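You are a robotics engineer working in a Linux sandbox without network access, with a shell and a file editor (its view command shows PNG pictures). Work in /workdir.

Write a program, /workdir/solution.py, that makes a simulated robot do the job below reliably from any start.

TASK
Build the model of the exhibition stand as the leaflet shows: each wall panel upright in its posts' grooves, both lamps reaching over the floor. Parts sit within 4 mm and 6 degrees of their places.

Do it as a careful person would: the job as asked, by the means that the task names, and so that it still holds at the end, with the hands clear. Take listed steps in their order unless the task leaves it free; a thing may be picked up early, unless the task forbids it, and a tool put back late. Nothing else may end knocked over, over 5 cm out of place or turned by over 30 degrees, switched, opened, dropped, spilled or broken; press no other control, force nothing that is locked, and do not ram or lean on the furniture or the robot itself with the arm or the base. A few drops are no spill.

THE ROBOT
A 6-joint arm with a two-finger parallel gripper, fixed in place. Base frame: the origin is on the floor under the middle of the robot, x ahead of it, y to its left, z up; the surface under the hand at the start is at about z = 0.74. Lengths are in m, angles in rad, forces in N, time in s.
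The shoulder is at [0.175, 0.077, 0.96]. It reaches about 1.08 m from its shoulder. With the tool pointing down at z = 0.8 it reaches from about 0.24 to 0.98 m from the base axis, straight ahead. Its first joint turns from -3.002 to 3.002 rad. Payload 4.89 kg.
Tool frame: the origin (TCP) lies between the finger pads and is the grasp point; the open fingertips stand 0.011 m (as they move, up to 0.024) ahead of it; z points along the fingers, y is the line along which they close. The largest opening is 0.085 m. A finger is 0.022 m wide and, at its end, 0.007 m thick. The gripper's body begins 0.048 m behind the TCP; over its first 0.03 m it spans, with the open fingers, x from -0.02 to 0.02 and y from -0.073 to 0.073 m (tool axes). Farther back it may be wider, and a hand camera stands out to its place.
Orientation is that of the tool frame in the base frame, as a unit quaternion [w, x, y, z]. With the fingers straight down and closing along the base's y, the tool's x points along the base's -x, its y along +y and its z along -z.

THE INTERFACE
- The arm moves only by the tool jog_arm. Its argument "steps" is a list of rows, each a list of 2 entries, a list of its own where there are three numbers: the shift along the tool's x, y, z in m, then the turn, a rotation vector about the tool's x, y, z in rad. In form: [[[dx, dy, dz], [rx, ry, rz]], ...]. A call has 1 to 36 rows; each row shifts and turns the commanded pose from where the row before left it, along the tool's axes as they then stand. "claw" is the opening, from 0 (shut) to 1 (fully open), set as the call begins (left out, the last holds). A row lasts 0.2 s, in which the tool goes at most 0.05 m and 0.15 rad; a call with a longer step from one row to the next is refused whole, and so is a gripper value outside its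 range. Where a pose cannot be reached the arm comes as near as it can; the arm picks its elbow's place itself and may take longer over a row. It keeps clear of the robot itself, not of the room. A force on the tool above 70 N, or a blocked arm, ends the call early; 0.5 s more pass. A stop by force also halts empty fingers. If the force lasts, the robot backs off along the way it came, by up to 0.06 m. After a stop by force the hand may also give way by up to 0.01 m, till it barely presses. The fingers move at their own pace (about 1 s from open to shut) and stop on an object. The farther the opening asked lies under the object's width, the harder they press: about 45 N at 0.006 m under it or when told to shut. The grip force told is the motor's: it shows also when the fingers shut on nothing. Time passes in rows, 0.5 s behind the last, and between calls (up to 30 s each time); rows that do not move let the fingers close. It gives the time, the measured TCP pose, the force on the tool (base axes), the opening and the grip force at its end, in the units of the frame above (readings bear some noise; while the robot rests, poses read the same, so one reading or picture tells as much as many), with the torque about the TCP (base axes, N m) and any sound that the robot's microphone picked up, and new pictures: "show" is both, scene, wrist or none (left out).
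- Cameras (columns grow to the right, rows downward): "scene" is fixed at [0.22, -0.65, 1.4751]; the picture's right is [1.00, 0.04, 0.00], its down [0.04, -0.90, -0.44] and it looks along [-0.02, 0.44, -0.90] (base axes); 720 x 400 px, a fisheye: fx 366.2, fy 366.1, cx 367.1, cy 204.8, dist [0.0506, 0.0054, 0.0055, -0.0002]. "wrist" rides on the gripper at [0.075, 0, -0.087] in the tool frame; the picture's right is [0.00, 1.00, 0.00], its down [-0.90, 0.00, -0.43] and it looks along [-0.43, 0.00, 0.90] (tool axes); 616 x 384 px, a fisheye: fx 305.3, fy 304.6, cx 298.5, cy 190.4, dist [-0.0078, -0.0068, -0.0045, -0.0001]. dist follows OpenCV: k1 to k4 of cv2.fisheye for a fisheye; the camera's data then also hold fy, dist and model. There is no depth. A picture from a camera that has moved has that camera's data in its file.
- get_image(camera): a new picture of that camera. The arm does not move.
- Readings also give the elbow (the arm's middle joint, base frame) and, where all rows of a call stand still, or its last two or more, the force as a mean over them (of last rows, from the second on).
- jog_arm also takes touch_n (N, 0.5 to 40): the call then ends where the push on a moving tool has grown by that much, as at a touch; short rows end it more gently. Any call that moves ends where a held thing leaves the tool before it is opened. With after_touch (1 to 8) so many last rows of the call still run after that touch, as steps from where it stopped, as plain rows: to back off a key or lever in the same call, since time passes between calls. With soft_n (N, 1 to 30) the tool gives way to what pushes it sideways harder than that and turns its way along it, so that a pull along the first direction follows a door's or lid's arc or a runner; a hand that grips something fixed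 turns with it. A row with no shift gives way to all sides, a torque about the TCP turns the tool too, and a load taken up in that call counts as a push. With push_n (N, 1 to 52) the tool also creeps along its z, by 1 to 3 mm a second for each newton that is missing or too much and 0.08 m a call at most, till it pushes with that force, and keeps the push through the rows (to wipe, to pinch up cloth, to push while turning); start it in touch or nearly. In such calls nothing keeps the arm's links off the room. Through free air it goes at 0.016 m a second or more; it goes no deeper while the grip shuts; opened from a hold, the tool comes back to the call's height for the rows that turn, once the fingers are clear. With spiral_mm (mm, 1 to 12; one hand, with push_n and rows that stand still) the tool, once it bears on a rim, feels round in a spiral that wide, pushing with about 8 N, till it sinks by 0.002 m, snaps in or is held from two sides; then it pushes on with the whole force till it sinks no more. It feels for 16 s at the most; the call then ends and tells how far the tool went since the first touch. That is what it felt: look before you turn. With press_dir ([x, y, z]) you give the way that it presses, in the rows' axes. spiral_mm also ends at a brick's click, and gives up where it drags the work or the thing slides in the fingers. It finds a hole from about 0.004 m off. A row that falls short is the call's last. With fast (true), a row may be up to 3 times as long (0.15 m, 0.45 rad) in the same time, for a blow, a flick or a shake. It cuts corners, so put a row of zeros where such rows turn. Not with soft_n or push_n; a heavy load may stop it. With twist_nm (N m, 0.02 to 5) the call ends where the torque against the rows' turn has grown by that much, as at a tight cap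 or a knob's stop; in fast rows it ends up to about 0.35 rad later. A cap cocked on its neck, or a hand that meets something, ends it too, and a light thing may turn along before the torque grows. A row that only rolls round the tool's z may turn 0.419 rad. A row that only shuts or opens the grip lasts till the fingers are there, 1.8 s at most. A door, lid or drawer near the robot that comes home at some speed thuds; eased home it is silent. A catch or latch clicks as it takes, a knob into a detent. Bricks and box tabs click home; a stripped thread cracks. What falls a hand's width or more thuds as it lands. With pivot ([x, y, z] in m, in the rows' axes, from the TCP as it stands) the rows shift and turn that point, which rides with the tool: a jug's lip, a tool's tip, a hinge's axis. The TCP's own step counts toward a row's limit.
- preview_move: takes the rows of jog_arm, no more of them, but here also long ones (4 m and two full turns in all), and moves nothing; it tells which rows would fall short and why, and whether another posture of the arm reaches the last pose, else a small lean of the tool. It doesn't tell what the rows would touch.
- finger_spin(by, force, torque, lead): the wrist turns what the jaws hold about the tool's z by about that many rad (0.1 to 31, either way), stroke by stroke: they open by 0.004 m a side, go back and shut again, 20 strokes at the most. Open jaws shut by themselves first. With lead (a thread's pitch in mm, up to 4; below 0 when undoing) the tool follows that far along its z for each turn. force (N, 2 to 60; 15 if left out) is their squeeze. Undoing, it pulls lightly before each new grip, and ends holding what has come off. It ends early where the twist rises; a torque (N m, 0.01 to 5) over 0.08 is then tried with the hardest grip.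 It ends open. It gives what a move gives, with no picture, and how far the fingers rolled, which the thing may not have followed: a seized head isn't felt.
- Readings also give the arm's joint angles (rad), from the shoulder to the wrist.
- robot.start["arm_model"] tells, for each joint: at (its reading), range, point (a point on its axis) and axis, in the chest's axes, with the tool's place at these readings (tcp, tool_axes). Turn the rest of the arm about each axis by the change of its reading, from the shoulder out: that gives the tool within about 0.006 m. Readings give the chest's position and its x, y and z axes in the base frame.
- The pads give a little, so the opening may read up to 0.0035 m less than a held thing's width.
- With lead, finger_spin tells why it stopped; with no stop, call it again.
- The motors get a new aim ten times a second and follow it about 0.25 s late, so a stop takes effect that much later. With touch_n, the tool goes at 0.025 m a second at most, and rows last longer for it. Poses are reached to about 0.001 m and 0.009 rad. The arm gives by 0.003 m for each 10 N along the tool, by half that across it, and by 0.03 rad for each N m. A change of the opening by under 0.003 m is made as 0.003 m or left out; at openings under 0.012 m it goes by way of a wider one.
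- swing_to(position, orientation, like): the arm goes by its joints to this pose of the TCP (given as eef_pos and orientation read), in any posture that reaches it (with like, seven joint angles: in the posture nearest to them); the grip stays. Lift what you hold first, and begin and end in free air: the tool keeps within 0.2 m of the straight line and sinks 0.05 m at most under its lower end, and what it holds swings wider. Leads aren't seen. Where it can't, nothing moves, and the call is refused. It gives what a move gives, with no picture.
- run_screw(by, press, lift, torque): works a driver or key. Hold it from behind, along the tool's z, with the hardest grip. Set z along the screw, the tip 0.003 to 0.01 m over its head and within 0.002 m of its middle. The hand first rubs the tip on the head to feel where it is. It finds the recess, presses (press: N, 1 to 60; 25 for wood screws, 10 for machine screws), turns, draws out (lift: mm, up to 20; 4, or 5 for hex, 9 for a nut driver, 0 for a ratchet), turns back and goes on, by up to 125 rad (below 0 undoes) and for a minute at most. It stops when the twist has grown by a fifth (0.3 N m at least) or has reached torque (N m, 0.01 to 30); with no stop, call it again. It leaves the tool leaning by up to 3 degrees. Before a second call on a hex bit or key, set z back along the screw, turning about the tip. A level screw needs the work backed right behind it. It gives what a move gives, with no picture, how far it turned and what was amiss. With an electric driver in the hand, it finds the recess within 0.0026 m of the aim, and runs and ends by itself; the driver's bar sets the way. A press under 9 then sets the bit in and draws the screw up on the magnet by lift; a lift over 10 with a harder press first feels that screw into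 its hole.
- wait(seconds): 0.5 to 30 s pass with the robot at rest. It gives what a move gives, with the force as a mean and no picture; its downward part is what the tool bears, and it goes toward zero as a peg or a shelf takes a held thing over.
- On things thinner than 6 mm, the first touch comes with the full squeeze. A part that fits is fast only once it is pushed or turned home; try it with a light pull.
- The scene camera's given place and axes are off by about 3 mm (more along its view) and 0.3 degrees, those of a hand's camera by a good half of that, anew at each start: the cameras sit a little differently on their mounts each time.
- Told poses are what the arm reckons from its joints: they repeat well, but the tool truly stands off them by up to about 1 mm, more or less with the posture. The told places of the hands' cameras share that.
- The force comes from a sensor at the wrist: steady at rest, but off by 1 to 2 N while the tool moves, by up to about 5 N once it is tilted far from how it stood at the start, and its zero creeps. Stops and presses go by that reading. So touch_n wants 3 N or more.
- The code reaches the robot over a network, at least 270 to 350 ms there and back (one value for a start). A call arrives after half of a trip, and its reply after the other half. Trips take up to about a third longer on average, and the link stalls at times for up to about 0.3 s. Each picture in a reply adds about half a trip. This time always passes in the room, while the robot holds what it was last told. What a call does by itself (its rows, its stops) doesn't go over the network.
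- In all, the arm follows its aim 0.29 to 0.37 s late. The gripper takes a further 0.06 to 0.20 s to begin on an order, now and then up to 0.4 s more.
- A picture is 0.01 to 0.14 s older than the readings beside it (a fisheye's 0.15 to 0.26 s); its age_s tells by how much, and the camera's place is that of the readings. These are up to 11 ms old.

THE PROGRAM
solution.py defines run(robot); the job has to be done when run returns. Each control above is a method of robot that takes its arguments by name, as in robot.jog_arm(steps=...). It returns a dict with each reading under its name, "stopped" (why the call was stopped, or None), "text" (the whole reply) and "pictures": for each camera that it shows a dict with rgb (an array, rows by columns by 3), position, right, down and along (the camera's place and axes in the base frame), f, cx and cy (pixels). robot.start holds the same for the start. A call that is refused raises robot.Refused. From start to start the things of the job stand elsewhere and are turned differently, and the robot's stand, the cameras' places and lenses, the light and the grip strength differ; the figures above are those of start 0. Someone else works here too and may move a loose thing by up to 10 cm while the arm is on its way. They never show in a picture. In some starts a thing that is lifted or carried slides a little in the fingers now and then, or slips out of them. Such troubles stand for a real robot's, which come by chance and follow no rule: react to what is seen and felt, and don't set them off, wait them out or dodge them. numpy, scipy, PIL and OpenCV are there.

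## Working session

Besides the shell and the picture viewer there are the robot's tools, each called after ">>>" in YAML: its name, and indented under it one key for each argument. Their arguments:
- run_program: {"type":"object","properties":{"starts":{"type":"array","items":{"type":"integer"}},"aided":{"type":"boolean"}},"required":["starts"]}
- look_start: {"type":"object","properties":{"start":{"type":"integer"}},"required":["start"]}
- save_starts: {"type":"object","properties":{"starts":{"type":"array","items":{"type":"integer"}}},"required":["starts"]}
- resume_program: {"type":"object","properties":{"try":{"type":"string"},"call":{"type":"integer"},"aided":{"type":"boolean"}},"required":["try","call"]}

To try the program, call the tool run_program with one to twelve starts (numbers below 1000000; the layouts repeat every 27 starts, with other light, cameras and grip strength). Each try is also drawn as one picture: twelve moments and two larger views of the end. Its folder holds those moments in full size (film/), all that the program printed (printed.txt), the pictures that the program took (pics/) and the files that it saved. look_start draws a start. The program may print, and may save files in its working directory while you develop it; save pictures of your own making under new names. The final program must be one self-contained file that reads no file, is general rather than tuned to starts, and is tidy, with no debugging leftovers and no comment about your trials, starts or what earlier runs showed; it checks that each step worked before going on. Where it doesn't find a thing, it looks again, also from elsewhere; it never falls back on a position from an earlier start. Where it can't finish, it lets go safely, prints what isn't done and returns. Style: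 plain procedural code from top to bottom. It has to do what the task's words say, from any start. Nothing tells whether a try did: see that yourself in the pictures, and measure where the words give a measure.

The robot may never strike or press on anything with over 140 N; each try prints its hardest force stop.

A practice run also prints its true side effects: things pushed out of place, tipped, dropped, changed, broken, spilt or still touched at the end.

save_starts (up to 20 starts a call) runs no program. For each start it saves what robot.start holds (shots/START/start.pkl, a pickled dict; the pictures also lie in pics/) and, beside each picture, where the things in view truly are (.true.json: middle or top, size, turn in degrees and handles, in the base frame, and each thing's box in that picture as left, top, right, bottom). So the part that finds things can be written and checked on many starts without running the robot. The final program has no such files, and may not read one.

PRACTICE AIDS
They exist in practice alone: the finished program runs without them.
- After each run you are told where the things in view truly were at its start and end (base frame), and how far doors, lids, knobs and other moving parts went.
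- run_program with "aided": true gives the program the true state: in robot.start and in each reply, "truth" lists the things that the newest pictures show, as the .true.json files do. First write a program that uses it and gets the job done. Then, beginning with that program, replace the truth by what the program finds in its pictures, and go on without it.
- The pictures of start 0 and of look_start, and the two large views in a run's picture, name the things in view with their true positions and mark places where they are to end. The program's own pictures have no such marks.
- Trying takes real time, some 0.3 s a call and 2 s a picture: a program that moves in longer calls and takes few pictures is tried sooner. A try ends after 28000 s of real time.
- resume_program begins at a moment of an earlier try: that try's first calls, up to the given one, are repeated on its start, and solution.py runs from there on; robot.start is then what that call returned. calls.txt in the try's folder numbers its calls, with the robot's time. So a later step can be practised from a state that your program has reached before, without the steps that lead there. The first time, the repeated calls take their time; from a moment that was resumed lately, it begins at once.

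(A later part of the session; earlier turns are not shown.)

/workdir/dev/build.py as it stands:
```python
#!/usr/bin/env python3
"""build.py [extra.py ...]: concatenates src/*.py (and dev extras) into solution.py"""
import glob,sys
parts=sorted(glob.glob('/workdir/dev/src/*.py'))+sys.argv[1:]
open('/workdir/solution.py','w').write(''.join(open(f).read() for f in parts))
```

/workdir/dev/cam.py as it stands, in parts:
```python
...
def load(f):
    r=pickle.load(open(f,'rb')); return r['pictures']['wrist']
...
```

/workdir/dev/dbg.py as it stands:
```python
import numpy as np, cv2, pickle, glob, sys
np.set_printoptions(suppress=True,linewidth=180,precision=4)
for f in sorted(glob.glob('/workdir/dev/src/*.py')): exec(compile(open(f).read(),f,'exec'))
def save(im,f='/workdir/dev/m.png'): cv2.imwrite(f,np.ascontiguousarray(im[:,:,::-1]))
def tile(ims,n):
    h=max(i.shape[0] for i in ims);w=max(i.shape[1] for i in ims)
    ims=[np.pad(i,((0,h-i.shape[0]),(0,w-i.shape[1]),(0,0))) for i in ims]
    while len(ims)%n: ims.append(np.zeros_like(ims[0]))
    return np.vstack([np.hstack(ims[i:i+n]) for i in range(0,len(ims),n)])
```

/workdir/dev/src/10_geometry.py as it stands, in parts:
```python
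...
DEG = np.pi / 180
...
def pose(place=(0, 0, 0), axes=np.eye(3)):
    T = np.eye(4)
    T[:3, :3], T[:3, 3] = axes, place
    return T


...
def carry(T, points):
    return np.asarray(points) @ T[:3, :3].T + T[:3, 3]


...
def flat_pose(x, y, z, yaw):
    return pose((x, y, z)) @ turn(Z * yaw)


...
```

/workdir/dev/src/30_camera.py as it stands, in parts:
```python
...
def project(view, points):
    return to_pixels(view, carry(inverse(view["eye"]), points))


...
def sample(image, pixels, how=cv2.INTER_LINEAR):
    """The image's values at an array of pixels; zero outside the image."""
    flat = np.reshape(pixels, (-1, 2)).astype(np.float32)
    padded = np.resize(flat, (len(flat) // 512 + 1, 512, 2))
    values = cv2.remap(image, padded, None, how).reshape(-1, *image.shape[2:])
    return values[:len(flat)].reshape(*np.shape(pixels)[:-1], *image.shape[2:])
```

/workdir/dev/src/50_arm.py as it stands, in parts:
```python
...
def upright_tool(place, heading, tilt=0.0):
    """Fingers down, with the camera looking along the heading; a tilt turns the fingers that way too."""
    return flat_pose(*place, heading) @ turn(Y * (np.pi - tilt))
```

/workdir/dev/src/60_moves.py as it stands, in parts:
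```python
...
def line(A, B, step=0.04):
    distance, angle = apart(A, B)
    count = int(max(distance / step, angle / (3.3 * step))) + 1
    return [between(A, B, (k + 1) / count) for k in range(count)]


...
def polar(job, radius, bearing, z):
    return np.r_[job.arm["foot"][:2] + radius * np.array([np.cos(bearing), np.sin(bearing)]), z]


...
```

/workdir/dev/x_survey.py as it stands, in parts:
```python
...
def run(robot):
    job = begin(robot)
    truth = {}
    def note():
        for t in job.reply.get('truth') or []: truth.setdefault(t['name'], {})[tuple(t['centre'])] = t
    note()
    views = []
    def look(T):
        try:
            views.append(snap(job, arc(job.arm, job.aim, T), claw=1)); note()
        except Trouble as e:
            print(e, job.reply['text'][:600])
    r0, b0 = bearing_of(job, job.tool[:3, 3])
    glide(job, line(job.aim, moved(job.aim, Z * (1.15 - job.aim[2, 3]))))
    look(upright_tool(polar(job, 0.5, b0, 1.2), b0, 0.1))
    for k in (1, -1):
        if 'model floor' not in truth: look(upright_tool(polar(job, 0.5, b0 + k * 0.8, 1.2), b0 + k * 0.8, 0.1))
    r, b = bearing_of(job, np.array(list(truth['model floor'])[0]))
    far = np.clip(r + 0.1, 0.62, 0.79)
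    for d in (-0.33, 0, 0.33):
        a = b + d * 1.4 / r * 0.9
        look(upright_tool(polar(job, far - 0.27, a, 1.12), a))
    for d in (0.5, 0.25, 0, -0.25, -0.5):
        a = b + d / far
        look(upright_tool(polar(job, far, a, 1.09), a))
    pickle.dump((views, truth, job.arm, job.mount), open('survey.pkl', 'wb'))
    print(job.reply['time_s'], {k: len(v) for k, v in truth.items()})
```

>>> run_program:
  starts: [108,114,124,133]
  aided: true

```text
start 108: the program ran to its end; ended at 26 s after 10 calls; force stops 0; side effects: none; picture: runs/011_start108/film.png
truly, at the start (base frame, m): model floor middle [0.42, -0.409, 0.754], turned -149.0 degrees; grooved post middle [0.237, -0.562, 0.821], turned -135.0 degrees; grooved post middle [0.202, -0.597, 0.821], turned -135.0 degrees; grooved post middle [0.272, -0.597, 0.821], turned -135.0 degrees; grooved post middle [0.237, -0.633, 0.821], turned -135.0 degrees; grooved post middle [0.308, -0.633, 0.821], turned -135.0 degrees; grooved post middle [0.272, -0.668, 0.821], turned -135.0 degrees; white wall panel middle [0.553, -0.1, 0.804], turned -135.0 degrees; orange wall panel middle [0.595, -0.143, 0.804], turned -135.0 degrees; teal wall panel middle [0.638, -0.185, 0.804], turned -135.0 degrees; purple wall panel middle [0.678, -0.225, 0.804], turned -135.0 degrees; model counter middle [0.052, -0.652, 0.766], turned 25.0 degrees; model plinth middle [0.391, -0.717, 0.765], turned 29.0 degrees; model tower middle [0.181, -0.492, 0.778], turned 121.0 degrees; model table middle [0.216, -0.75, 0.769], turned 48.0 degrees; fascia beam middle [0.231, -0.306, 0.751], turned -131.0 degrees
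truly, at the end (base frame, m): model floor middle [0.42, -0.409, 0.754], turned -149.0 degrees; grooved post middle [0.237, -0.562, 0.821], turned -135.0 degrees; grooved post middle [0.202, -0.597, 0.821], turned -135.0 degrees; grooved post middle [0.272, -0.597, 0.821], turned -135.0 degrees; grooved post middle [0.237, -0.633, 0.821], turned -135.0 degrees; grooved post middle [0.308, -0.633, 0.821], turned -135.0 degrees; grooved post middle [0.272, -0.668, 0.821], turned -135.0 degrees; white wall panel middle [0.553, -0.1, 0.804], turned -135.0 degrees; orange wall panel middle [0.595, -0.143, 0.804], turned -135.0 degrees; teal wall panel middle [0.638, -0.185, 0.804], turned -135.0 degrees; purple wall panel middle [0.678, -0.225, 0.804], turned -135.0 degrees; model counter middle [0.052, -0.652, 0.766], turned 25.0 degrees; model plinth middle [0.391, -0.717, 0.765], turned 29.0 degrees; model tower middle [0.181, -0.492, 0.778], turned 121.0 degrees; model table middle [0.216, -0.75, 0.769], turned 48.0 degrees; fascia beam middle [0.231, -0.306, 0.751], turned -131.0 degrees
the arm did not arrive: it fell short time_s: 6.5
eef_pos: [0.0328, -0.4645, 1.1802]
orientation: [0.024, 0.724, 0.688, -0.028]
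contact_force: [-0.4, -0.2, -0.1]
ft_torque: [0.03, -0.08, 0.01]
grip_width: 0.0851
finger_force: 0.0
joint angles: [-1.932, -0.15, 0.0, 1.634, 1.555, 1.552, -0.309]
elbow: [0.089, 0.0571, 1.3799]
out of reach, approached as far as the arm can: row 2 (row 2: the arm would meet the robot's body; short by 0.032 m and 0.017 rad)
joints allow a turn about the tool's z of: [3.316, -2.618]
chest position: [0.0001, -0.0, 0.96]
chest axes: [[1.0, 0.0, 0.0], [0.0, 1.0, 0.0], [0.0, 0.0, 1.0]]
25.9 {'model floor': 1, 'grooved post': 6, 'white wall panel': 1, 'orange wall panel': 1, 'teal wall panel': 1, 'purple wall panel': 1, 'model counter': 1, 'model plinth': 1, 'model tower': 1, 'model table': 1, 'fascia beam': 1}

start 114: the program ran to its end; ended at 27 s after 10 calls; force stops 0; side effects: none; picture: runs/011_start114/film.png
truly, at the start (base frame, m): model floor middle [0.594, 0.594, 0.754], turned -47.0 degrees; grooved post middle [0.739, 0.414, 0.821], turned -45.0 degrees; grooved post middle [0.774, 0.378, 0.821], turned -45.0 degrees; grooved post middle [0.774, 0.449, 0.821], turned -45.0 degrees; grooved post middle [0.81, 0.414, 0.821], turned -45.0 degrees; grooved post middle [0.81, 0.484, 0.821], turned -45.0 degrees; grooved post middle [0.845, 0.449, 0.821], turned -45.0 degrees; white wall panel middle [0.277, 0.73, 0.804], turned -45.0 degrees; orange wall panel middle [0.32, 0.772, 0.804], turned -45.0 degrees; teal wall panel middle [0.362, 0.815, 0.804], turned -45.0 degrees; purple wall panel middle [0.402, 0.854, 0.804], turned -45.0 degrees; model counter middle [0.667, 0.337, 0.766], turned -105.0 degrees; model plinth middle [0.406, 0.54, 0.765], turned 35.0 degrees; model tower middle [0.933, 0.423, 0.778], turned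 -50.0 degrees; model table middle [0.513, 0.428, 0.769], turned 136.0 degrees; fascia beam middle [0.436, 0.434, 0.751], turned -46.0 degrees
truly, at the end (base frame, m): model floor middle [0.594, 0.594, 0.754], turned -47.0 degrees; grooved post middle [0.739, 0.414, 0.821], turned -45.0 degrees; grooved post middle [0.774, 0.378, 0.821], turned -45.0 degrees; grooved post middle [0.774, 0.449, 0.821], turned -45.0 degrees; grooved post middle [0.81, 0.414, 0.821], turned -45.0 degrees; grooved post middle [0.81, 0.484, 0.821], turned -45.0 degrees; grooved post middle [0.845, 0.449, 0.821], turned -45.0 degrees; white wall panel middle [0.277, 0.73, 0.804], turned -45.0 degrees; orange wall panel middle [0.32, 0.772, 0.804], turned -45.0 degrees; teal wall panel middle [0.362, 0.815, 0.804], turned -45.0 degrees; purple wall panel middle [0.402, 0.854, 0.804], turned -45.0 degrees; model counter middle [0.667, 0.337, 0.766], turned -105.0 degrees; model plinth middle [0.406, 0.54, 0.765], turned 35.0 degrees; model tower middle [0.933, 0.423, 0.778], turned -50.0 degrees; model table middle [0.513, 0.428, 0.769], turned 136.0 degrees; fascia beam middle [0.436, 0.434, 0.751], turned -46.0 degrees
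26.6 {'model floor': 1, 'grooved post': 6, 'white wall panel': 1, 'orange wall panel': 1, 'teal wall panel': 1, 'purple wall panel': 1, 'model counter': 1, 'model plinth': 1, 'model tower': 1, 'model table': 1, 'fascia beam': 1, 'model lamp': 2}

start 124: the program ran to its end; ended at 27 s after 10 calls; force stops 0; side effects: none; picture: runs/011_start124/film.png
truly, at the start (base frame, m): model floor middle [0.691, -0.348, 0.754], turned 45.0 degrees; grooved post middle [0.52, -0.491, 0.821], turned -135.0 degrees; grooved post middle [0.484, -0.527, 0.821], turned -135.0 degrees; grooved post middle [0.555, -0.527, 0.821], turned -135.0 degrees; grooved post middle [0.52, -0.562, 0.821], turned -135.0 degrees; grooved post middle [0.59, -0.562, 0.821], turned -135.0 degrees; grooved post middle [0.555, -0.598, 0.821], turned -135.0 degrees; white wall panel middle [0.836, -0.03, 0.804], turned -135.0 degrees; orange wall panel middle [0.878, -0.072, 0.804], turned -135.0 degrees; teal wall panel middle [0.921, -0.115, 0.804], turned -135.0 degrees; purple wall panel middle [0.96, -0.154, 0.804], turned -135.0 degrees; model counter middle [0.622, -0.593, 0.766], turned -116.0 degrees; model plinth middle [0.373, -0.456, 0.765], turned 167.0 degrees; model tower middle [0.443, -0.711, 0.778], turned -45.0 degrees; model table middle [0.476, -0.421, 0.769], turned 38.0 degrees; fascia beam middle [0.635, -0.134, 0.751], turned 38.0 degrees
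truly, at the end (base frame, m): model floor middle [0.691, -0.348, 0.754], turned 45.0 degrees; grooved post middle [0.52, -0.491, 0.821], turned -135.0 degrees; grooved post middle [0.484, -0.527, 0.821], turned -135.0 degrees; grooved post middle [0.555, -0.527, 0.821], turned -135.0 degrees; grooved post middle [0.52, -0.562, 0.821], turned -135.0 degrees; grooved post middle [0.59, -0.562, 0.821], turned -135.0 degrees; grooved post middle [0.555, -0.598, 0.821], turned -135.0 degrees; white wall panel middle [0.836, -0.03, 0.804], turned -135.0 degrees; orange wall panel middle [0.878, -0.072, 0.804], turned -135.0 degrees; teal wall panel middle [0.921, -0.115, 0.804], turned -135.0 degrees; purple wall panel middle [0.96, -0.154, 0.804], turned -135.0 degrees; model counter middle [0.622, -0.593, 0.766], turned -116.0 degrees; model plinth middle [0.373, -0.456, 0.765], turned 167.0 degrees; model tower middle [0.443, -0.711, 0.778], turned -45.0 degrees; model table middle [0.476, -0.421, 0.769], turned 38.0 degrees; fascia beam middle [0.635, -0.134, 0.751], turned 38.0 degrees
26.9 {'model floor': 1, 'grooved post': 6, 'white wall panel': 1, 'orange wall panel': 1, 'teal wall panel': 1, 'purple wall panel': 1, 'model counter': 1, 'model plinth': 1, 'model tower': 1, 'model table': 1, 'fascia beam': 1}

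start 133: the program ran to its end; ended at 25 s after 10 calls; force stops 0; side effects: none; picture: runs/011_start133/film.png
truly, at the start (base frame, m): model floor middle [0.653, -0.035, 0.754], turned 101.0 degrees; grooved post middle [0.615, -0.28, 0.821], turned -90.0 degrees; grooved post middle [0.615, -0.33, 0.821], turned -90.0 degrees; grooved post middle [0.665, -0.28, 0.821], turned -90.0 degrees; grooved post middle [0.665, -0.33, 0.821], turned -90.0 degrees; grooved post middle [0.715, -0.28, 0.821], turned -90.0 degrees; grooved post middle [0.715, -0.33, 0.821], turned -90.0 degrees; white wall panel middle [0.512, 0.27, 0.804], turned -90.0 degrees; orange wall panel middle [0.572, 0.27, 0.804], turned -90.0 degrees; teal wall panel middle [0.632, 0.27, 0.804], turned -90.0 degrees; purple wall panel middle [0.688, 0.27, 0.804], turned -90.0 degrees; model counter middle [0.693, -0.372, 0.766], turned -167.0 degrees; model plinth middle [0.663, -0.509, 0.765], turned 82.0 degrees; model tower middle [0.437, -0.307, 0.778], turned 5.0 degrees; model table middle [0.542, -0.303, 0.769], turned -175.0 degrees; fascia beam middle [0.438, 0.005, 0.751], turned -93.0 degrees
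truly, at the end (base frame, m): model floor middle [0.653, -0.035, 0.754], turned 101.0 degrees; grooved post middle [0.615, -0.28, 0.821], turned -90.0 degrees; grooved post middle [0.615, -0.33, 0.821], turned -90.0 degrees; grooved post middle [0.665, -0.28, 0.821], turned -90.0 degrees; grooved post middle [0.665, -0.33, 0.821], turned -90.0 degrees; grooved post middle [0.715, -0.28, 0.821], turned -90.0 degrees; grooved post middle [0.715, -0.33, 0.821], turned -90.0 degrees; white wall panel middle [0.512, 0.27, 0.804], turned -90.0 degrees; orange wall panel middle [0.572, 0.27, 0.804], turned -90.0 degrees; teal wall panel middle [0.632, 0.27, 0.804], turned -90.0 degrees; purple wall panel middle [0.688, 0.27, 0.804], turned -90.0 degrees; model counter middle [0.693, -0.372, 0.766], turned -167.0 degrees; model plinth middle [0.663, -0.509, 0.765], turned 82.0 degrees; model tower middle [0.437, -0.307, 0.778], turned 5.0 degrees; model table middle [0.542, -0.303, 0.769], turned -175.0 degrees; fascia beam middle [0.438, 0.005, 0.751], turned -93.0 degrees
25.0 {'model floor': 1, 'grooved post': 6, 'white wall panel': 1, 'orange wall panel': 1, 'teal wall panel': 1, 'purple wall panel': 1, 'model counter': 1, 'model plinth': 1, 'model tower': 1, 'model table': 1, 'fascia beam': 1}
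```

```bash
cd /workdir/dev; python3 -c "
from dbg import *
ims=[]
for s in (114,):
    V,th,arm,m=pickle.load(open(f'../runs/011_start{s}/survey.pkl','rb'))
    ims+=[v['rgb'] for v in V]
save(tile(ims,3))
"
```

```text
(no output)
```

View /workdir/dev/m.png

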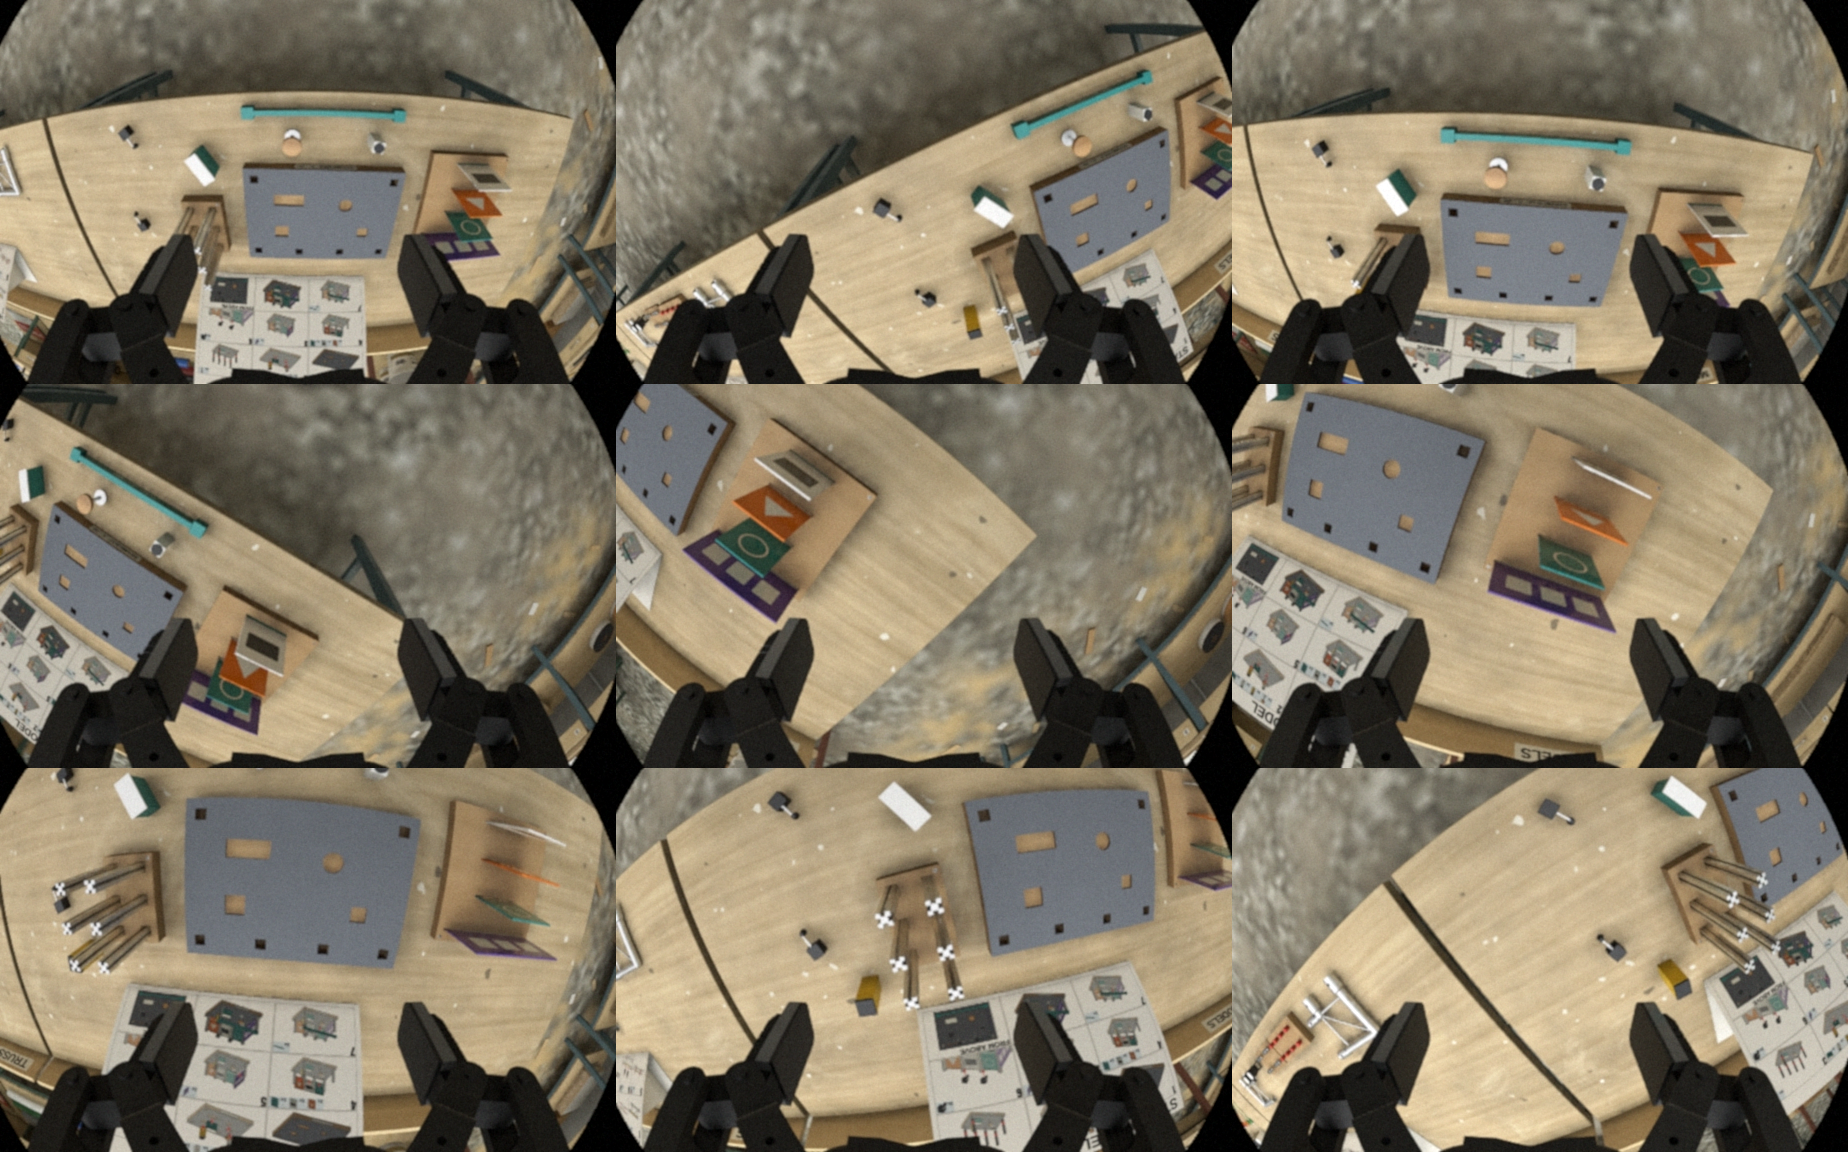

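```bash
cd /workdir/dev; python3 - <<'EOF'
s=open('x_survey.py').read()
s=s.replace("far = np.clip(r + 0.1, 0.62, 0.79)","far = np.clip(r + 0.07, 0.62, 0.79)")
s=s.replace("""    for d in (-0.33, 0, 0.33):
        a = b + d * 1.4 / r * 0.9
        look(upright_tool(polar(job, far - 0.27, a, 1.12), a))""","""    for d in (-0.33, 0, 0.33):
        a = b + d / r
        look(upright_tool(polar(job, r - 0.17, a, 1.15), a))""")
s=s.replace("(0.5, 0.25, 0, -0.25, -0.5)","(0.44, 0.22, 0, -0.22, -0.44)")
s=s.replace("print(job.reply['time_s'], {k: len(v) for k, v in truth.items()})","")
open('x_survey.py','w').write(s)
EOF
python3 build.py x_survey.py
```

```text
(no output)
```

>>> run_program:
  starts: [110,112,117,121,125,118,131,132]
  aided: true

```text
start 110: the program ran to its end; ended at 25 s after 10 calls; force stops 0; side effects: none; picture: runs/012_start110/film.png
truly, at the start (base frame, m): model floor middle [0.546, 0.641, 0.754], turned -52.0 degrees; grooved post middle [0.704, 0.449, 0.821], turned -45.0 degrees; grooved post middle [0.739, 0.414, 0.821], turned -45.0 degrees; grooved post middle [0.739, 0.484, 0.821], turned -45.0 degrees; grooved post middle [0.774, 0.449, 0.821], turned -45.0 degrees; grooved post middle [0.774, 0.52, 0.821], turned -45.0 degrees; grooved post middle [0.81, 0.484, 0.821], turned -45.0 degrees; white wall panel middle [0.242, 0.765, 0.804], turned -45.0 degrees; orange wall panel middle [0.284, 0.807, 0.804], turned -45.0 degrees; teal wall panel middle [0.327, 0.85, 0.804], turned -45.0 degrees; purple wall panel middle [0.366, 0.89, 0.804], turned -45.0 degrees; model counter middle [0.689, 0.341, 0.766], turned -120.0 degrees; model plinth middle [0.567, 0.304, 0.765], turned -37.0 degrees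; model tower middle [0.36, 0.525, 0.778], turned -59.0 degrees; model table middle [0.555, 0.361, 0.769], turned 147.0 degrees; fascia beam middle [0.431, 0.524, 0.751], turned -45.0 degrees
truly, at the end (base frame, m): model floor middle [0.546, 0.641, 0.754], turned -52.0 degrees; grooved post middle [0.704, 0.449, 0.821], turned -45.0 degrees; grooved post middle [0.739, 0.414, 0.821], turned -45.0 degrees; grooved post middle [0.739, 0.484, 0.821], turned -45.0 degrees; grooved post middle [0.774, 0.449, 0.821], turned -45.0 degrees; grooved post middle [0.774, 0.52, 0.821], turned -45.0 degrees; grooved post middle [0.81, 0.484, 0.821], turned -45.0 degrees; white wall panel middle [0.242, 0.765, 0.804], turned -45.0 degrees; orange wall panel middle [0.284, 0.807, 0.804], turned -45.0 degrees; teal wall panel middle [0.327, 0.85, 0.804], turned -45.0 degrees; purple wall panel middle [0.366, 0.89, 0.804], turned -45.0 degrees; model counter middle [0.689, 0.341, 0.766], turned -120.0 degrees; model plinth middle [0.567, 0.304, 0.765], turned -37.0 degrees; model tower middle [0.36, 0.525, 0.778], turned -59.0 degrees; model table middle [0.555, 0.361, 0.769], turned 147.0 degrees; fascia beam middle [0.431, 0.524, 0.751], turned -45.0 degrees

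start 112: the program ran to its end; ended at 25 s after 10 calls; force stops 0; side effects: none; picture: runs/012_start112/film.png
truly, at the start (base frame, m): model floor middle [0.535, 0.572, 0.754], turned -43.0 degrees; grooved post middle [0.703, 0.379, 0.821], turned -45.0 degrees; grooved post middle [0.739, 0.343, 0.821], turned -45.0 degrees; grooved post middle [0.739, 0.414, 0.821], turned -45.0 degrees; grooved post middle [0.774, 0.379, 0.821], turned -45.0 degrees; grooved post middle [0.774, 0.449, 0.821], turned -45.0 degrees; grooved post middle [0.809, 0.414, 0.821], turned -45.0 degrees; white wall panel middle [0.242, 0.694, 0.804], turned -45.0 degrees; orange wall panel middle [0.284, 0.737, 0.804], turned -45.0 degrees; teal wall panel middle [0.326, 0.779, 0.804], turned -45.0 degrees; purple wall panel middle [0.366, 0.819, 0.804], turned -45.0 degrees; model counter middle [0.889, 0.26, 0.766], turned -101.0 degrees; model plinth middle [0.841, 0.617, 0.765], turned -96.0 degrees; model tower middle [0.848, 0.337, 0.778], turned -143.0 degrees; model table middle [0.682, 0.136, 0.769], turned 112.0 degrees; fascia beam middle [0.423, 0.448, 0.751], turned 137.0 degrees
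truly, at the end (base frame, m): model floor middle [0.535, 0.572, 0.754], turned -43.0 degrees; grooved post middle [0.703, 0.379, 0.821], turned -45.0 degrees; grooved post middle [0.739, 0.343, 0.821], turned -45.0 degrees; grooved post middle [0.739, 0.414, 0.821], turned -45.0 degrees; grooved post middle [0.774, 0.379, 0.821], turned -45.0 degrees; grooved post middle [0.774, 0.449, 0.821], turned -45.0 degrees; grooved post middle [0.809, 0.414, 0.821], turned -45.0 degrees; white wall panel middle [0.242, 0.694, 0.804], turned -45.0 degrees; orange wall panel middle [0.284, 0.737, 0.804], turned -45.0 degrees; teal wall panel middle [0.326, 0.779, 0.804], turned -45.0 degrees; purple wall panel middle [0.366, 0.819, 0.804], turned -45.0 degrees; model counter middle [0.889, 0.26, 0.766], turned -101.0 degrees; model plinth middle [0.841, 0.617, 0.765], turned -96.0 degrees; model tower middle [0.848, 0.337, 0.778], turned -143.0 degrees; model table middle [0.682, 0.136, 0.769], turned 112.0 degrees; fascia beam middle [0.423, 0.448, 0.751], turned 137.0 degrees

start 117: the program ran to its end; ended at 24 s after 10 calls; force stops 0; side effects: none; picture: runs/012_start117/film.png
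truly, at the start (base frame, m): model floor middle [0.494, 0.64, 0.754], turned 147.0 degrees; grooved post middle [0.633, 0.449, 0.821], turned -45.0 degrees; grooved post middle [0.668, 0.414, 0.821], turned -45.0 degrees; grooved post middle [0.668, 0.484, 0.821], turned -45.0 degrees; grooved post middle [0.704, 0.449, 0.821], turned -45.0 degrees; grooved post middle [0.704, 0.52, 0.821], turned -45.0 degrees; grooved post middle [0.739, 0.484, 0.821], turned -45.0 degrees; white wall panel middle [0.171, 0.765, 0.804], turned -45.0 degrees; orange wall panel middle [0.213, 0.807, 0.804], turned -45.0 degrees; teal wall panel middle [0.256, 0.85, 0.804], turned -45.0 degrees; purple wall panel middle [0.296, 0.89, 0.804], turned -45.0 degrees; model counter middle [0.522, 0.345, 0.766], turned -93.0 degrees; model plinth middle [0.943, 0.462, 0.765], turned -134.0 degrees; model tower middle [0.672, 0.151, 0.778], turned -2.0 degrees; model table middle [0.747, 0.373, 0.769], turned 102.0 degrees; fascia beam middle [0.196, 0.623, 0.751], turned -41.0 degrees
truly, at the end (base frame, m): model floor middle [0.494, 0.64, 0.754], turned 147.0 degrees; grooved post middle [0.633, 0.449, 0.821], turned -45.0 degrees; grooved post middle [0.668, 0.414, 0.821], turned -45.0 degrees; grooved post middle [0.668, 0.484, 0.821], turned -45.0 degrees; grooved post middle [0.704, 0.449, 0.821], turned -45.0 degrees; grooved post middle [0.704, 0.52, 0.821], turned -45.0 degrees; grooved post middle [0.739, 0.484, 0.821], turned -45.0 degrees; white wall panel middle [0.171, 0.765, 0.804], turned -45.0 degrees; orange wall panel middle [0.213, 0.807, 0.804], turned -45.0 degrees; teal wall panel middle [0.256, 0.85, 0.804], turned -45.0 degrees; purple wall panel middle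 [0.296, 0.89, 0.804], turned -45.0 degrees; model counter middle [0.522, 0.345, 0.766], turned -93.0 degrees; model plinth middle [0.943, 0.462, 0.765], turned -134.0 degrees; model tower middle [0.672, 0.151, 0.778], turned -2.0 degrees; model table middle [0.747, 0.373, 0.769], turned 102.0 degrees; fascia beam middle [0.196, 0.623, 0.751], turned -41.0 degrees

start 121: the program ran to its end; ended at 24 s after 10 calls; force stops 0; side effects: none; picture: runs/012_start121/film.png
truly, at the start (base frame, m): model floor middle [0.524, 0.663, 0.754], turned 122.0 degrees; grooved post middle [0.668, 0.484, 0.821], turned -45.0 degrees; grooved post middle [0.704, 0.449, 0.821], turned -45.0 degrees; grooved post middle [0.704, 0.52, 0.821], turned -45.0 degrees; grooved post middle [0.739, 0.484, 0.821], turned -45.0 degrees; grooved post middle [0.739, 0.555, 0.821], turned -45.0 degrees; grooved post middle [0.774, 0.52, 0.821], turned -45.0 degrees; white wall panel middle [0.206, 0.8, 0.804], turned -45.0 degrees; orange wall panel middle [0.249, 0.843, 0.804], turned -45.0 degrees; teal wall panel middle [0.291, 0.885, 0.804], turned -45.0 degrees; purple wall panel middle [0.331, 0.925, 0.804], turned -45.0 degrees; model counter middle [0.779, 0.207, 0.766], turned 50.0 degrees; model plinth middle [0.569, 0.321, 0.765], turned -143.0 degrees; model tower middle [0.579, 0.392, 0.778], turned -97.0 degrees; model table middle [0.732, 0.302, 0.769], turned 3.0 degrees; fascia beam middle [0.346, 0.539, 0.751], turned 124.0 degrees
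truly, at the end (base frame, m): model floor middle [0.524, 0.663, 0.754], turned 122.0 degrees; grooved post middle [0.668, 0.484, 0.821], turned -45.0 degrees; grooved post middle [0.704, 0.449, 0.821], turned -45.0 degrees; grooved post middle [0.704, 0.52, 0.821], turned -45.0 degrees; grooved post middle [0.739, 0.484, 0.821], turned -45.0 degrees; grooved post middle [0.739, 0.555, 0.821], turned -45.0 degrees; grooved post middle [0.774, 0.52, 0.821], turned -45.0 degrees; white wall panel middle [0.206, 0.8, 0.804], turned -45.0 degrees; orange wall panel middle [0.249, 0.843, 0.804], turned -45.0 degrees; teal wall panel middle [0.291, 0.885, 0.804], turned -45.0 degrees; purple wall panel middle [0.331, 0.925, 0.804], turned -45.0 degrees; model counter middle [0.779, 0.207, 0.766], turned 50.0 degrees; model plinth middle [0.569, 0.321, 0.765], turned -143.0 degrees; model tower middle [0.579, 0.392, 0.778], turned -97.0 degrees; model table middle [0.732, 0.302, 0.769], turned 3.0 degrees; fascia beam middle [0.346, 0.539, 0.751], turned 124.0 degrees

start 125: the program ran to its end; ended at 26 s after 10 calls; force stops 0; side effects: none; picture: runs/012_start125/film.png
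truly, at the start (base frame, m): model floor middle [0.47, 0.698, 0.754], turned -39.0 degrees; grooved post middle [0.633, 0.52, 0.821], turned -45.0 degrees; grooved post middle [0.668, 0.484, 0.821], turned -45.0 degrees; grooved post middle [0.668, 0.555, 0.821], turned -45.0 degrees; grooved post middle [0.704, 0.52, 0.821], turned -45.0 degrees; grooved post middle [0.704, 0.59, 0.821], turned -45.0 degrees; grooved post middle [0.739, 0.555, 0.821], turned -45.0 degrees; white wall panel middle [0.171, 0.836, 0.804], turned -45.0 degrees; orange wall panel middle [0.213, 0.878, 0.804], turned -45.0 degrees; teal wall panel middle [0.256, 0.921, 0.804], turned -45.0 degrees; purple wall panel middle [0.296, 0.96, 0.804], turned -45.0 degrees; model counter middle [0.808, 0.522, 0.766], turned -91.0 degrees; model plinth middle [0.479, 0.43, 0.765], turned -119.0 degrees; model tower middle [0.577, 0.407, 0.778], turned 104.0 degrees; model table middle [0.705, 0.282, 0.769], turned 48.0 degrees; fascia beam middle [0.312, 0.596, 0.751], turned 144.0 degrees
truly, at the end (base frame, m): model floor middle [0.47, 0.698, 0.754], turned -39.0 degrees; grooved post middle [0.633, 0.52, 0.821], turned -45.0 degrees; grooved post middle [0.668, 0.484, 0.821], turned -45.0 degrees; grooved post middle [0.668, 0.555, 0.821], turned -45.0 degrees; grooved post middle [0.704, 0.52, 0.821], turned -45.0 degrees; grooved post middle [0.704, 0.59, 0.821], turned -45.0 degrees; grooved post middle [0.739, 0.555, 0.821], turned -45.0 degrees; white wall panel middle [0.171, 0.836, 0.804], turned -45.0 degrees; orange wall panel middle [0.213, 0.878, 0.804], turned -45.0 degrees; teal wall panel middle [0.256, 0.921, 0.804], turned -45.0 degrees; purple wall panel middle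 [0.296, 0.96, 0.804], turned -45.0 degrees; model counter middle [0.808, 0.522, 0.766], turned -91.0 degrees; model plinth middle [0.479, 0.43, 0.765], turned -119.0 degrees; model tower middle [0.577, 0.407, 0.778], turned 104.0 degrees; model table middle [0.705, 0.282, 0.769], turned 48.0 degrees; fascia beam middle [0.312, 0.596, 0.751], turned 144.0 degrees

start 118: the program ran to its end; ended at 24 s after 10 calls; force stops 0; side effects: none; picture: runs/012_start118/film.png
truly, at the start (base frame, m): model floor middle [0.515, 0.424, 0.754], turned -38.0 degrees; grooved post middle [0.704, 0.237, 0.821], turned -45.0 degrees; grooved post middle [0.739, 0.202, 0.821], turned -45.0 degrees; grooved post middle [0.739, 0.272, 0.821], turned -45.0 degrees; grooved post middle [0.774, 0.237, 0.821], turned -45.0 degrees; grooved post middle [0.774, 0.308, 0.821], turned -45.0 degrees; grooved post middle [0.81, 0.272, 0.821], turned -45.0 degrees; white wall panel middle [0.242, 0.553, 0.804], turned -45.0 degrees; orange wall panel middle [0.284, 0.595, 0.804], turned -45.0 degrees; teal wall panel middle [0.327, 0.638, 0.804], turned -45.0 degrees; purple wall panel middle [0.366, 0.677, 0.804], turned -45.0 degrees; model counter middle [0.712, 0.093, 0.766], turned 141.0 degrees; model plinth middle [0.679, 0.542, 0.765], turned 141.0 degrees; model tower middle [0.779, 0.42, 0.778], turned -175.0 degrees; model table middle [0.879, 0.133, 0.769], turned -1.0 degrees; fascia beam middle [0.342, 0.325, 0.751], turned -41.0 degrees
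truly, at the end (base frame, m): model floor middle [0.515, 0.424, 0.754], turned -38.0 degrees; grooved post middle [0.704, 0.237, 0.821], turned -45.0 degrees; grooved post middle [0.739, 0.202, 0.821], turned -45.0 degrees; grooved post middle [0.739, 0.272, 0.821], turned -45.0 degrees; grooved post middle [0.774, 0.237, 0.821], turned -45.0 degrees; grooved post middle [0.774, 0.308, 0.821], turned -45.0 degrees; grooved post middle [0.81, 0.272, 0.821], turned -45.0 degrees; white wall panel middle [0.242, 0.553, 0.804], turned -45.0 degrees; orange wall panel middle [0.284, 0.595, 0.804], turned -45.0 degrees; teal wall panel middle [0.327, 0.638, 0.804], turned -45.0 degrees; purple wall panel middle [0.366, 0.677, 0.804], turned -45.0 degrees; model counter middle [0.712, 0.093, 0.766], turned 141.0 degrees; model plinth middle [0.679, 0.542, 0.765], turned 141.0 degrees; model tower middle [0.779, 0.42, 0.778], turned -175.0 degrees; model table middle [0.879, 0.133, 0.769], turned -1.0 degrees; fascia beam middle [0.342, 0.325, 0.751], turned -41.0 degrees

start 131: the program ran to its end; ended at 24 s after 10 calls; force stops 0; side effects: none; picture: runs/012_start131/film.png
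truly, at the start (base frame, m): model floor middle [0.317, 0.631, 0.754], turned 146.0 degrees; grooved post middle [0.491, 0.449, 0.821], turned -45.0 degrees; grooved post middle [0.527, 0.414, 0.821], turned -45.0 degrees; grooved post middle [0.527, 0.484, 0.821], turned -45.0 degrees; grooved post middle [0.562, 0.449, 0.821], turned -45.0 degrees; grooved post middle [0.562, 0.52, 0.821], turned -45.0 degrees; grooved post middle [0.598, 0.484, 0.821], turned -45.0 degrees; white wall panel middle [0.03, 0.765, 0.804], turned -45.0 degrees; orange wall panel middle [0.072, 0.807, 0.804], turned -45.0 degrees; teal wall panel middle [0.115, 0.85, 0.804], turned -45.0 degrees; purple wall panel middle [0.154, 0.89, 0.804], turned -45.0 degrees; model counter middle [0.49, 0.251, 0.766], turned -54.0 degrees; model plinth middle [0.655, 0.477, 0.765], turned -129.0 degrees; model tower middle [0.668, 0.235, 0.778], turned 172.0 degrees; model table middle [0.514, 0.164, 0.769], turned -97.0 degrees; fascia beam middle [0.241, 0.429, 0.751], turned -49.0 degrees
truly, at the end (base frame, m): model floor middle [0.317, 0.631, 0.754], turned 146.0 degrees; grooved post middle [0.491, 0.449, 0.821], turned -45.0 degrees; grooved post middle [0.527, 0.414, 0.821], turned -45.0 degrees; grooved post middle [0.527, 0.484, 0.821], turned -45.0 degrees; grooved post middle [0.562, 0.449, 0.821], turned -45.0 degrees; grooved post middle [0.562, 0.52, 0.821], turned -45.0 degrees; grooved post middle [0.598, 0.484, 0.821], turned -45.0 degrees; white wall panel middle [0.03, 0.765, 0.804], turned -45.0 degrees; orange wall panel middle [0.072, 0.807, 0.804], turned -45.0 degrees; teal wall panel middle [0.115, 0.85, 0.804], turned -45.0 degrees; purple wall panel middle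 [0.154, 0.89, 0.804], turned -45.0 degrees; model counter middle [0.49, 0.251, 0.766], turned -54.0 degrees; model plinth middle [0.655, 0.477, 0.765], turned -129.0 degrees; model tower middle [0.668, 0.235, 0.778], turned 172.0 degrees; model table middle [0.514, 0.164, 0.769], turned -97.0 degrees; fascia beam middle [0.241, 0.429, 0.751], turned -49.0 degrees

start 132: the program ran to its end; ended at 24 s after 10 calls; force stops 0; side effects: none; picture: runs/012_start132/film.png
truly, at the start (base frame, m): model floor middle [0.385, 0.675, 0.754], turned -48.0 degrees; grooved post middle [0.562, 0.449, 0.821], turned -45.0 degrees; grooved post middle [0.598, 0.414, 0.821], turned -45.0 degrees; grooved post middle [0.598, 0.484, 0.821], turned -45.0 degrees; grooved post middle [0.633, 0.449, 0.821], turned -45.0 degrees; grooved post middle [0.633, 0.52, 0.821], turned -45.0 degrees; grooved post middle [0.668, 0.484, 0.821], turned -45.0 degrees; white wall panel middle [0.1, 0.765, 0.804], turned -45.0 degrees; purple wall panel middle [0.225, 0.89, 0.804], turned -45.0 degrees; model counter middle [0.703, 0.551, 0.766], turned 165.0 degrees; model plinth middle [0.795, 0.682, 0.765], turned -85.0 degrees; model tower middle [0.696, 0.399, 0.778], turned -135.0 degrees; model table middle [0.507, 0.245, 0.769], turned -46.0 degrees; fascia beam middle [0.209, 0.561, 0.751], turned -44.0 degrees; model lamp middle [0.906, 0.521, 0.751], turned -82.0 degrees; model lamp middle [0.554, 0.298, 0.751], turned -137.0 degrees
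truly, at the end (base frame, m): model floor middle [0.385, 0.675, 0.754], turned -48.0 degrees; grooved post middle [0.562, 0.449, 0.821], turned -45.0 degrees; grooved post middle [0.598, 0.414, 0.821], turned -45.0 degrees; grooved post middle [0.598, 0.484, 0.821], turned -45.0 degrees; grooved post middle [0.633, 0.449, 0.821], turned -45.0 degrees; grooved post middle [0.633, 0.52, 0.821], turned -45.0 degrees; grooved post middle [0.668, 0.484, 0.821], turned -45.0 degrees; white wall panel middle [0.1, 0.765, 0.804], turned -45.0 degrees; orange wall panel middle [0.143, 0.807, 0.804], turned -45.0 degrees; teal wall panel middle [0.185, 0.85, 0.804], turned -45.0 degrees; purple wall panel middle [0.225, 0.89, 0.804], turned -45.0 degrees; model counter middle [0.703, 0.551, 0.766], turned 165.0 degrees; model plinth middle [0.795, 0.682, 0.765], turned -85.0 degrees; model tower middle [0.696, 0.399, 0.778], turned -135.0 degrees; model table middle [0.507, 0.245, 0.769], turned -46.0 degrees; fascia beam middle [0.209, 0.561, 0.751], turned -44.0 degrees
```

```bash
cd /workdir/dev; cat >> dbg.py <<'EOF'
def surveys():
    for f in sorted(glob.glob('/workdir/runs/01[12]_*/survey.pkl')):
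        V,th,arm,m=pickle.load(open(f,'rb'))
        yield int(f.split('start')[1].split('/')[0]),V,{k:list(v.values()) for k,v in th.items()},arm,m
def TP(t): return flat_pose(t['centre'][0],t['centre'][1],t['foot_top_z'][0],t['yaw']*DEG)
def ortho(v,F,z,w=1.3,h=0.9,res=0.002,img=None):
    xs=np.arange(-w/2,w/2,res); ys=np.arange(h/2,-h/2,-res)
    P=np.stack([*np.meshgrid(xs,ys),np.zeros((len(ys),len(xs)))],-1); P=carry(F,P); P[...,2]=z
    return sample(v['rgb'] if img is None else img,project(v,P))
EOF
python3 -c "
from dbg import *
ims=[]
for s,V,th,arm,m in surveys():
    im=V[-7]['rgb'].copy(); cv2.putText(im,str(s),(10,30),0,1,(255,0,0),2); ims.append(im)
save(tile(ims,3))
"
```

```text
(no output)
```

View /workdir/dev/m.png

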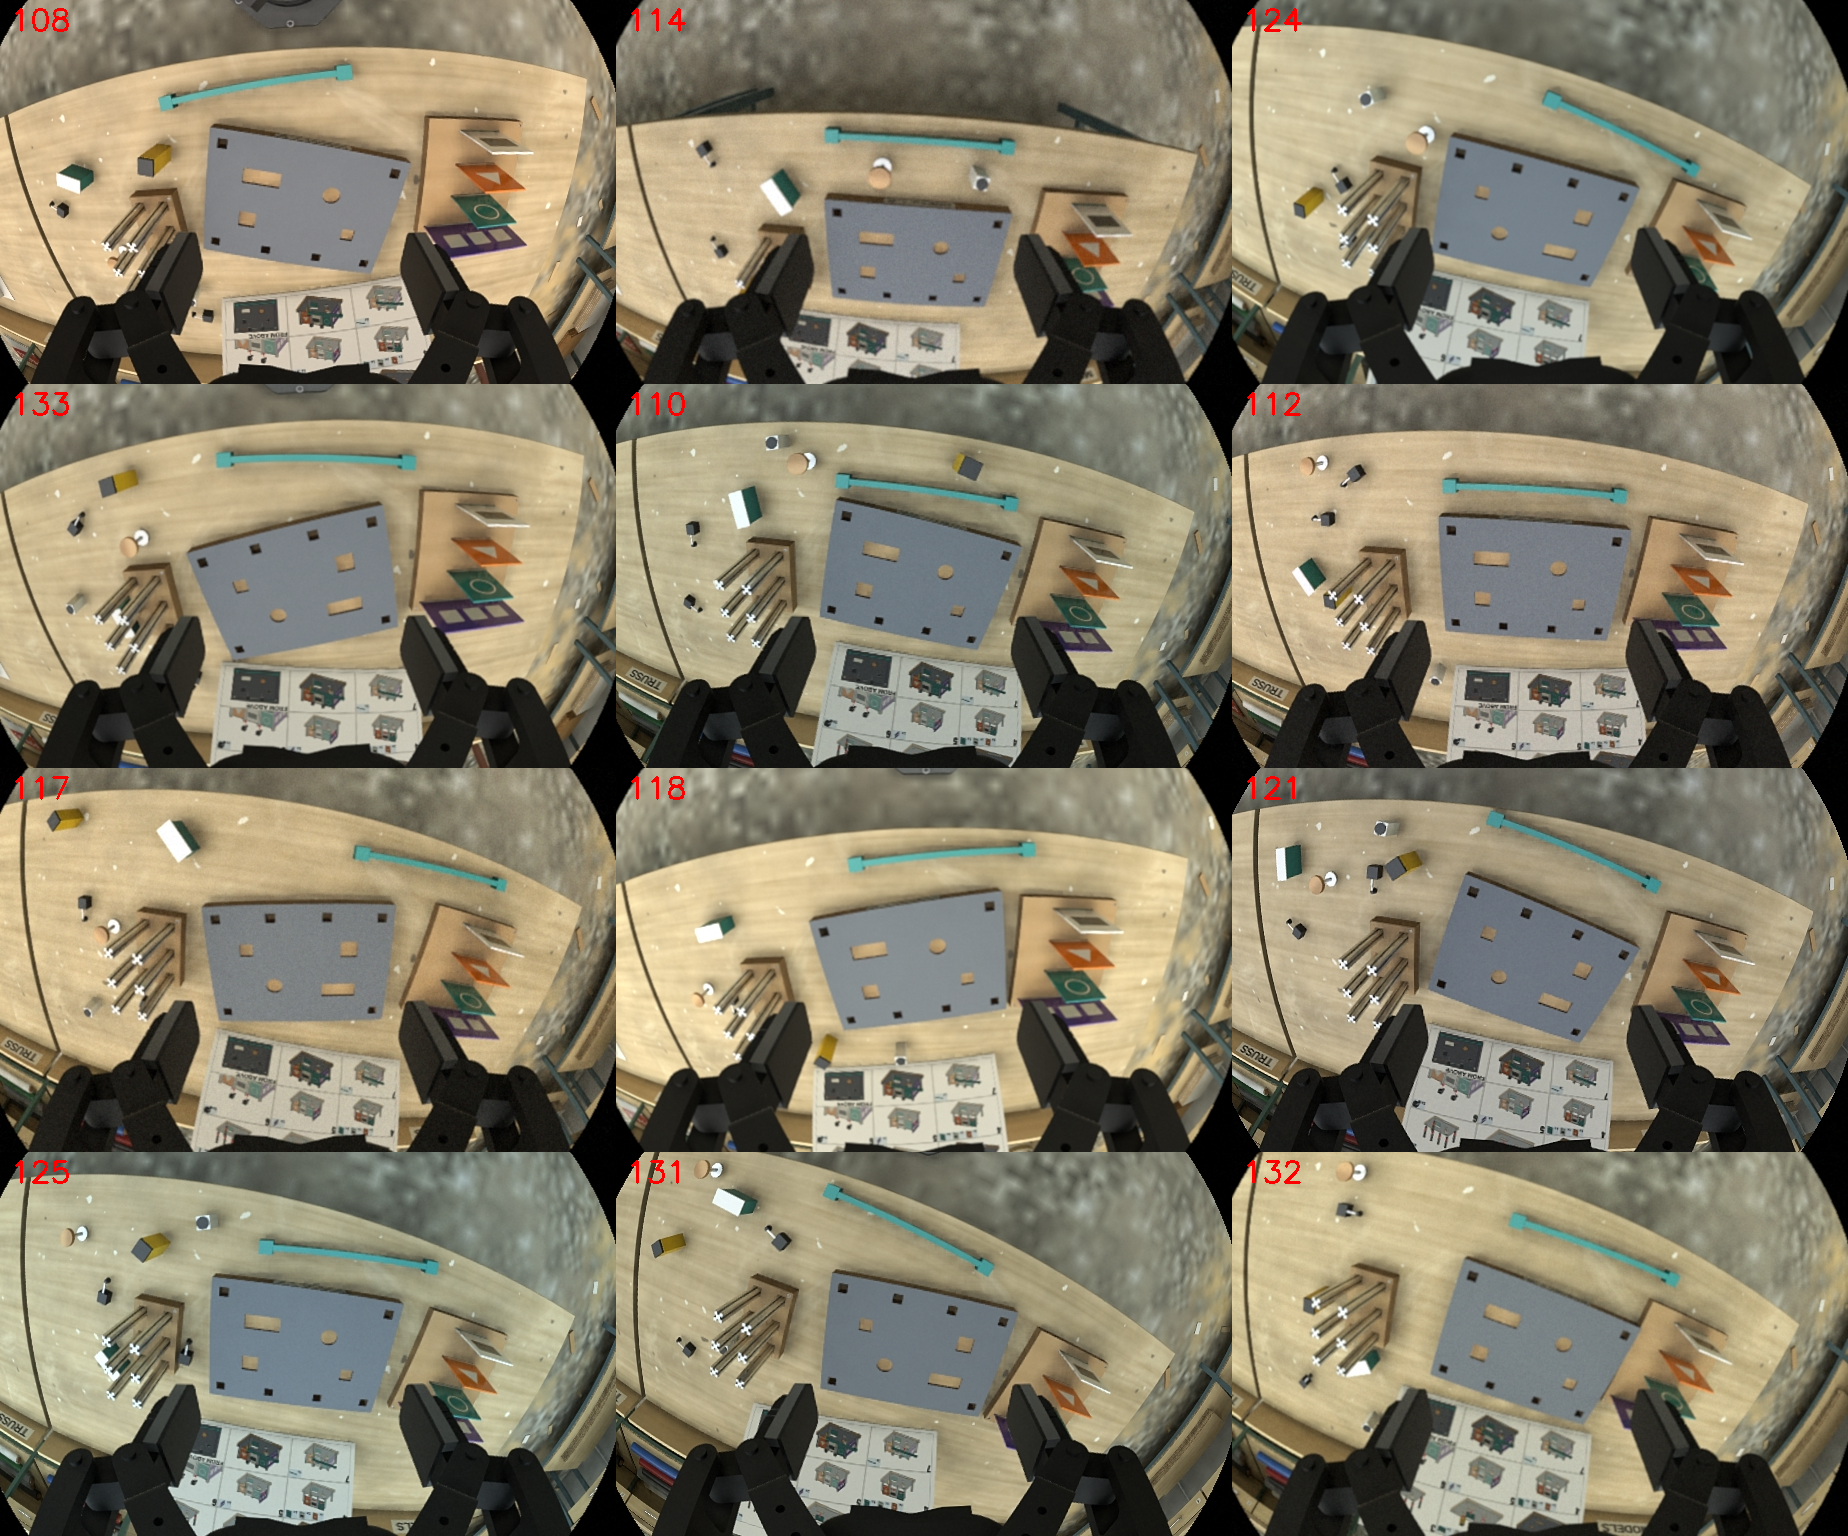

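```bash
cd /workdir/dev; python3 -c "
from dbg import *
ims=[]
for s,V,th,arm,m in surveys():
    P=np.mean([t['centre'] for t in th['grooved post']],0); B=flat_pose(P[0],P[1],0.74,th['grooved post'][0]['yaw']*DEG)
    im=ortho(V[-3],B@pose((-0.2,0.0,0)),0.74,w=1.2,h=0.7,res=0.002)
    for x in range(0,600,50): cv2.line(im,(x,0),(x,8),(255,0,0),1)
    cv2.putText(im,str(s),(10,30),0,1,(255,0,0),2); ims.append(im)
save(tile(ims,3))
"
```

```text
(no output)
```

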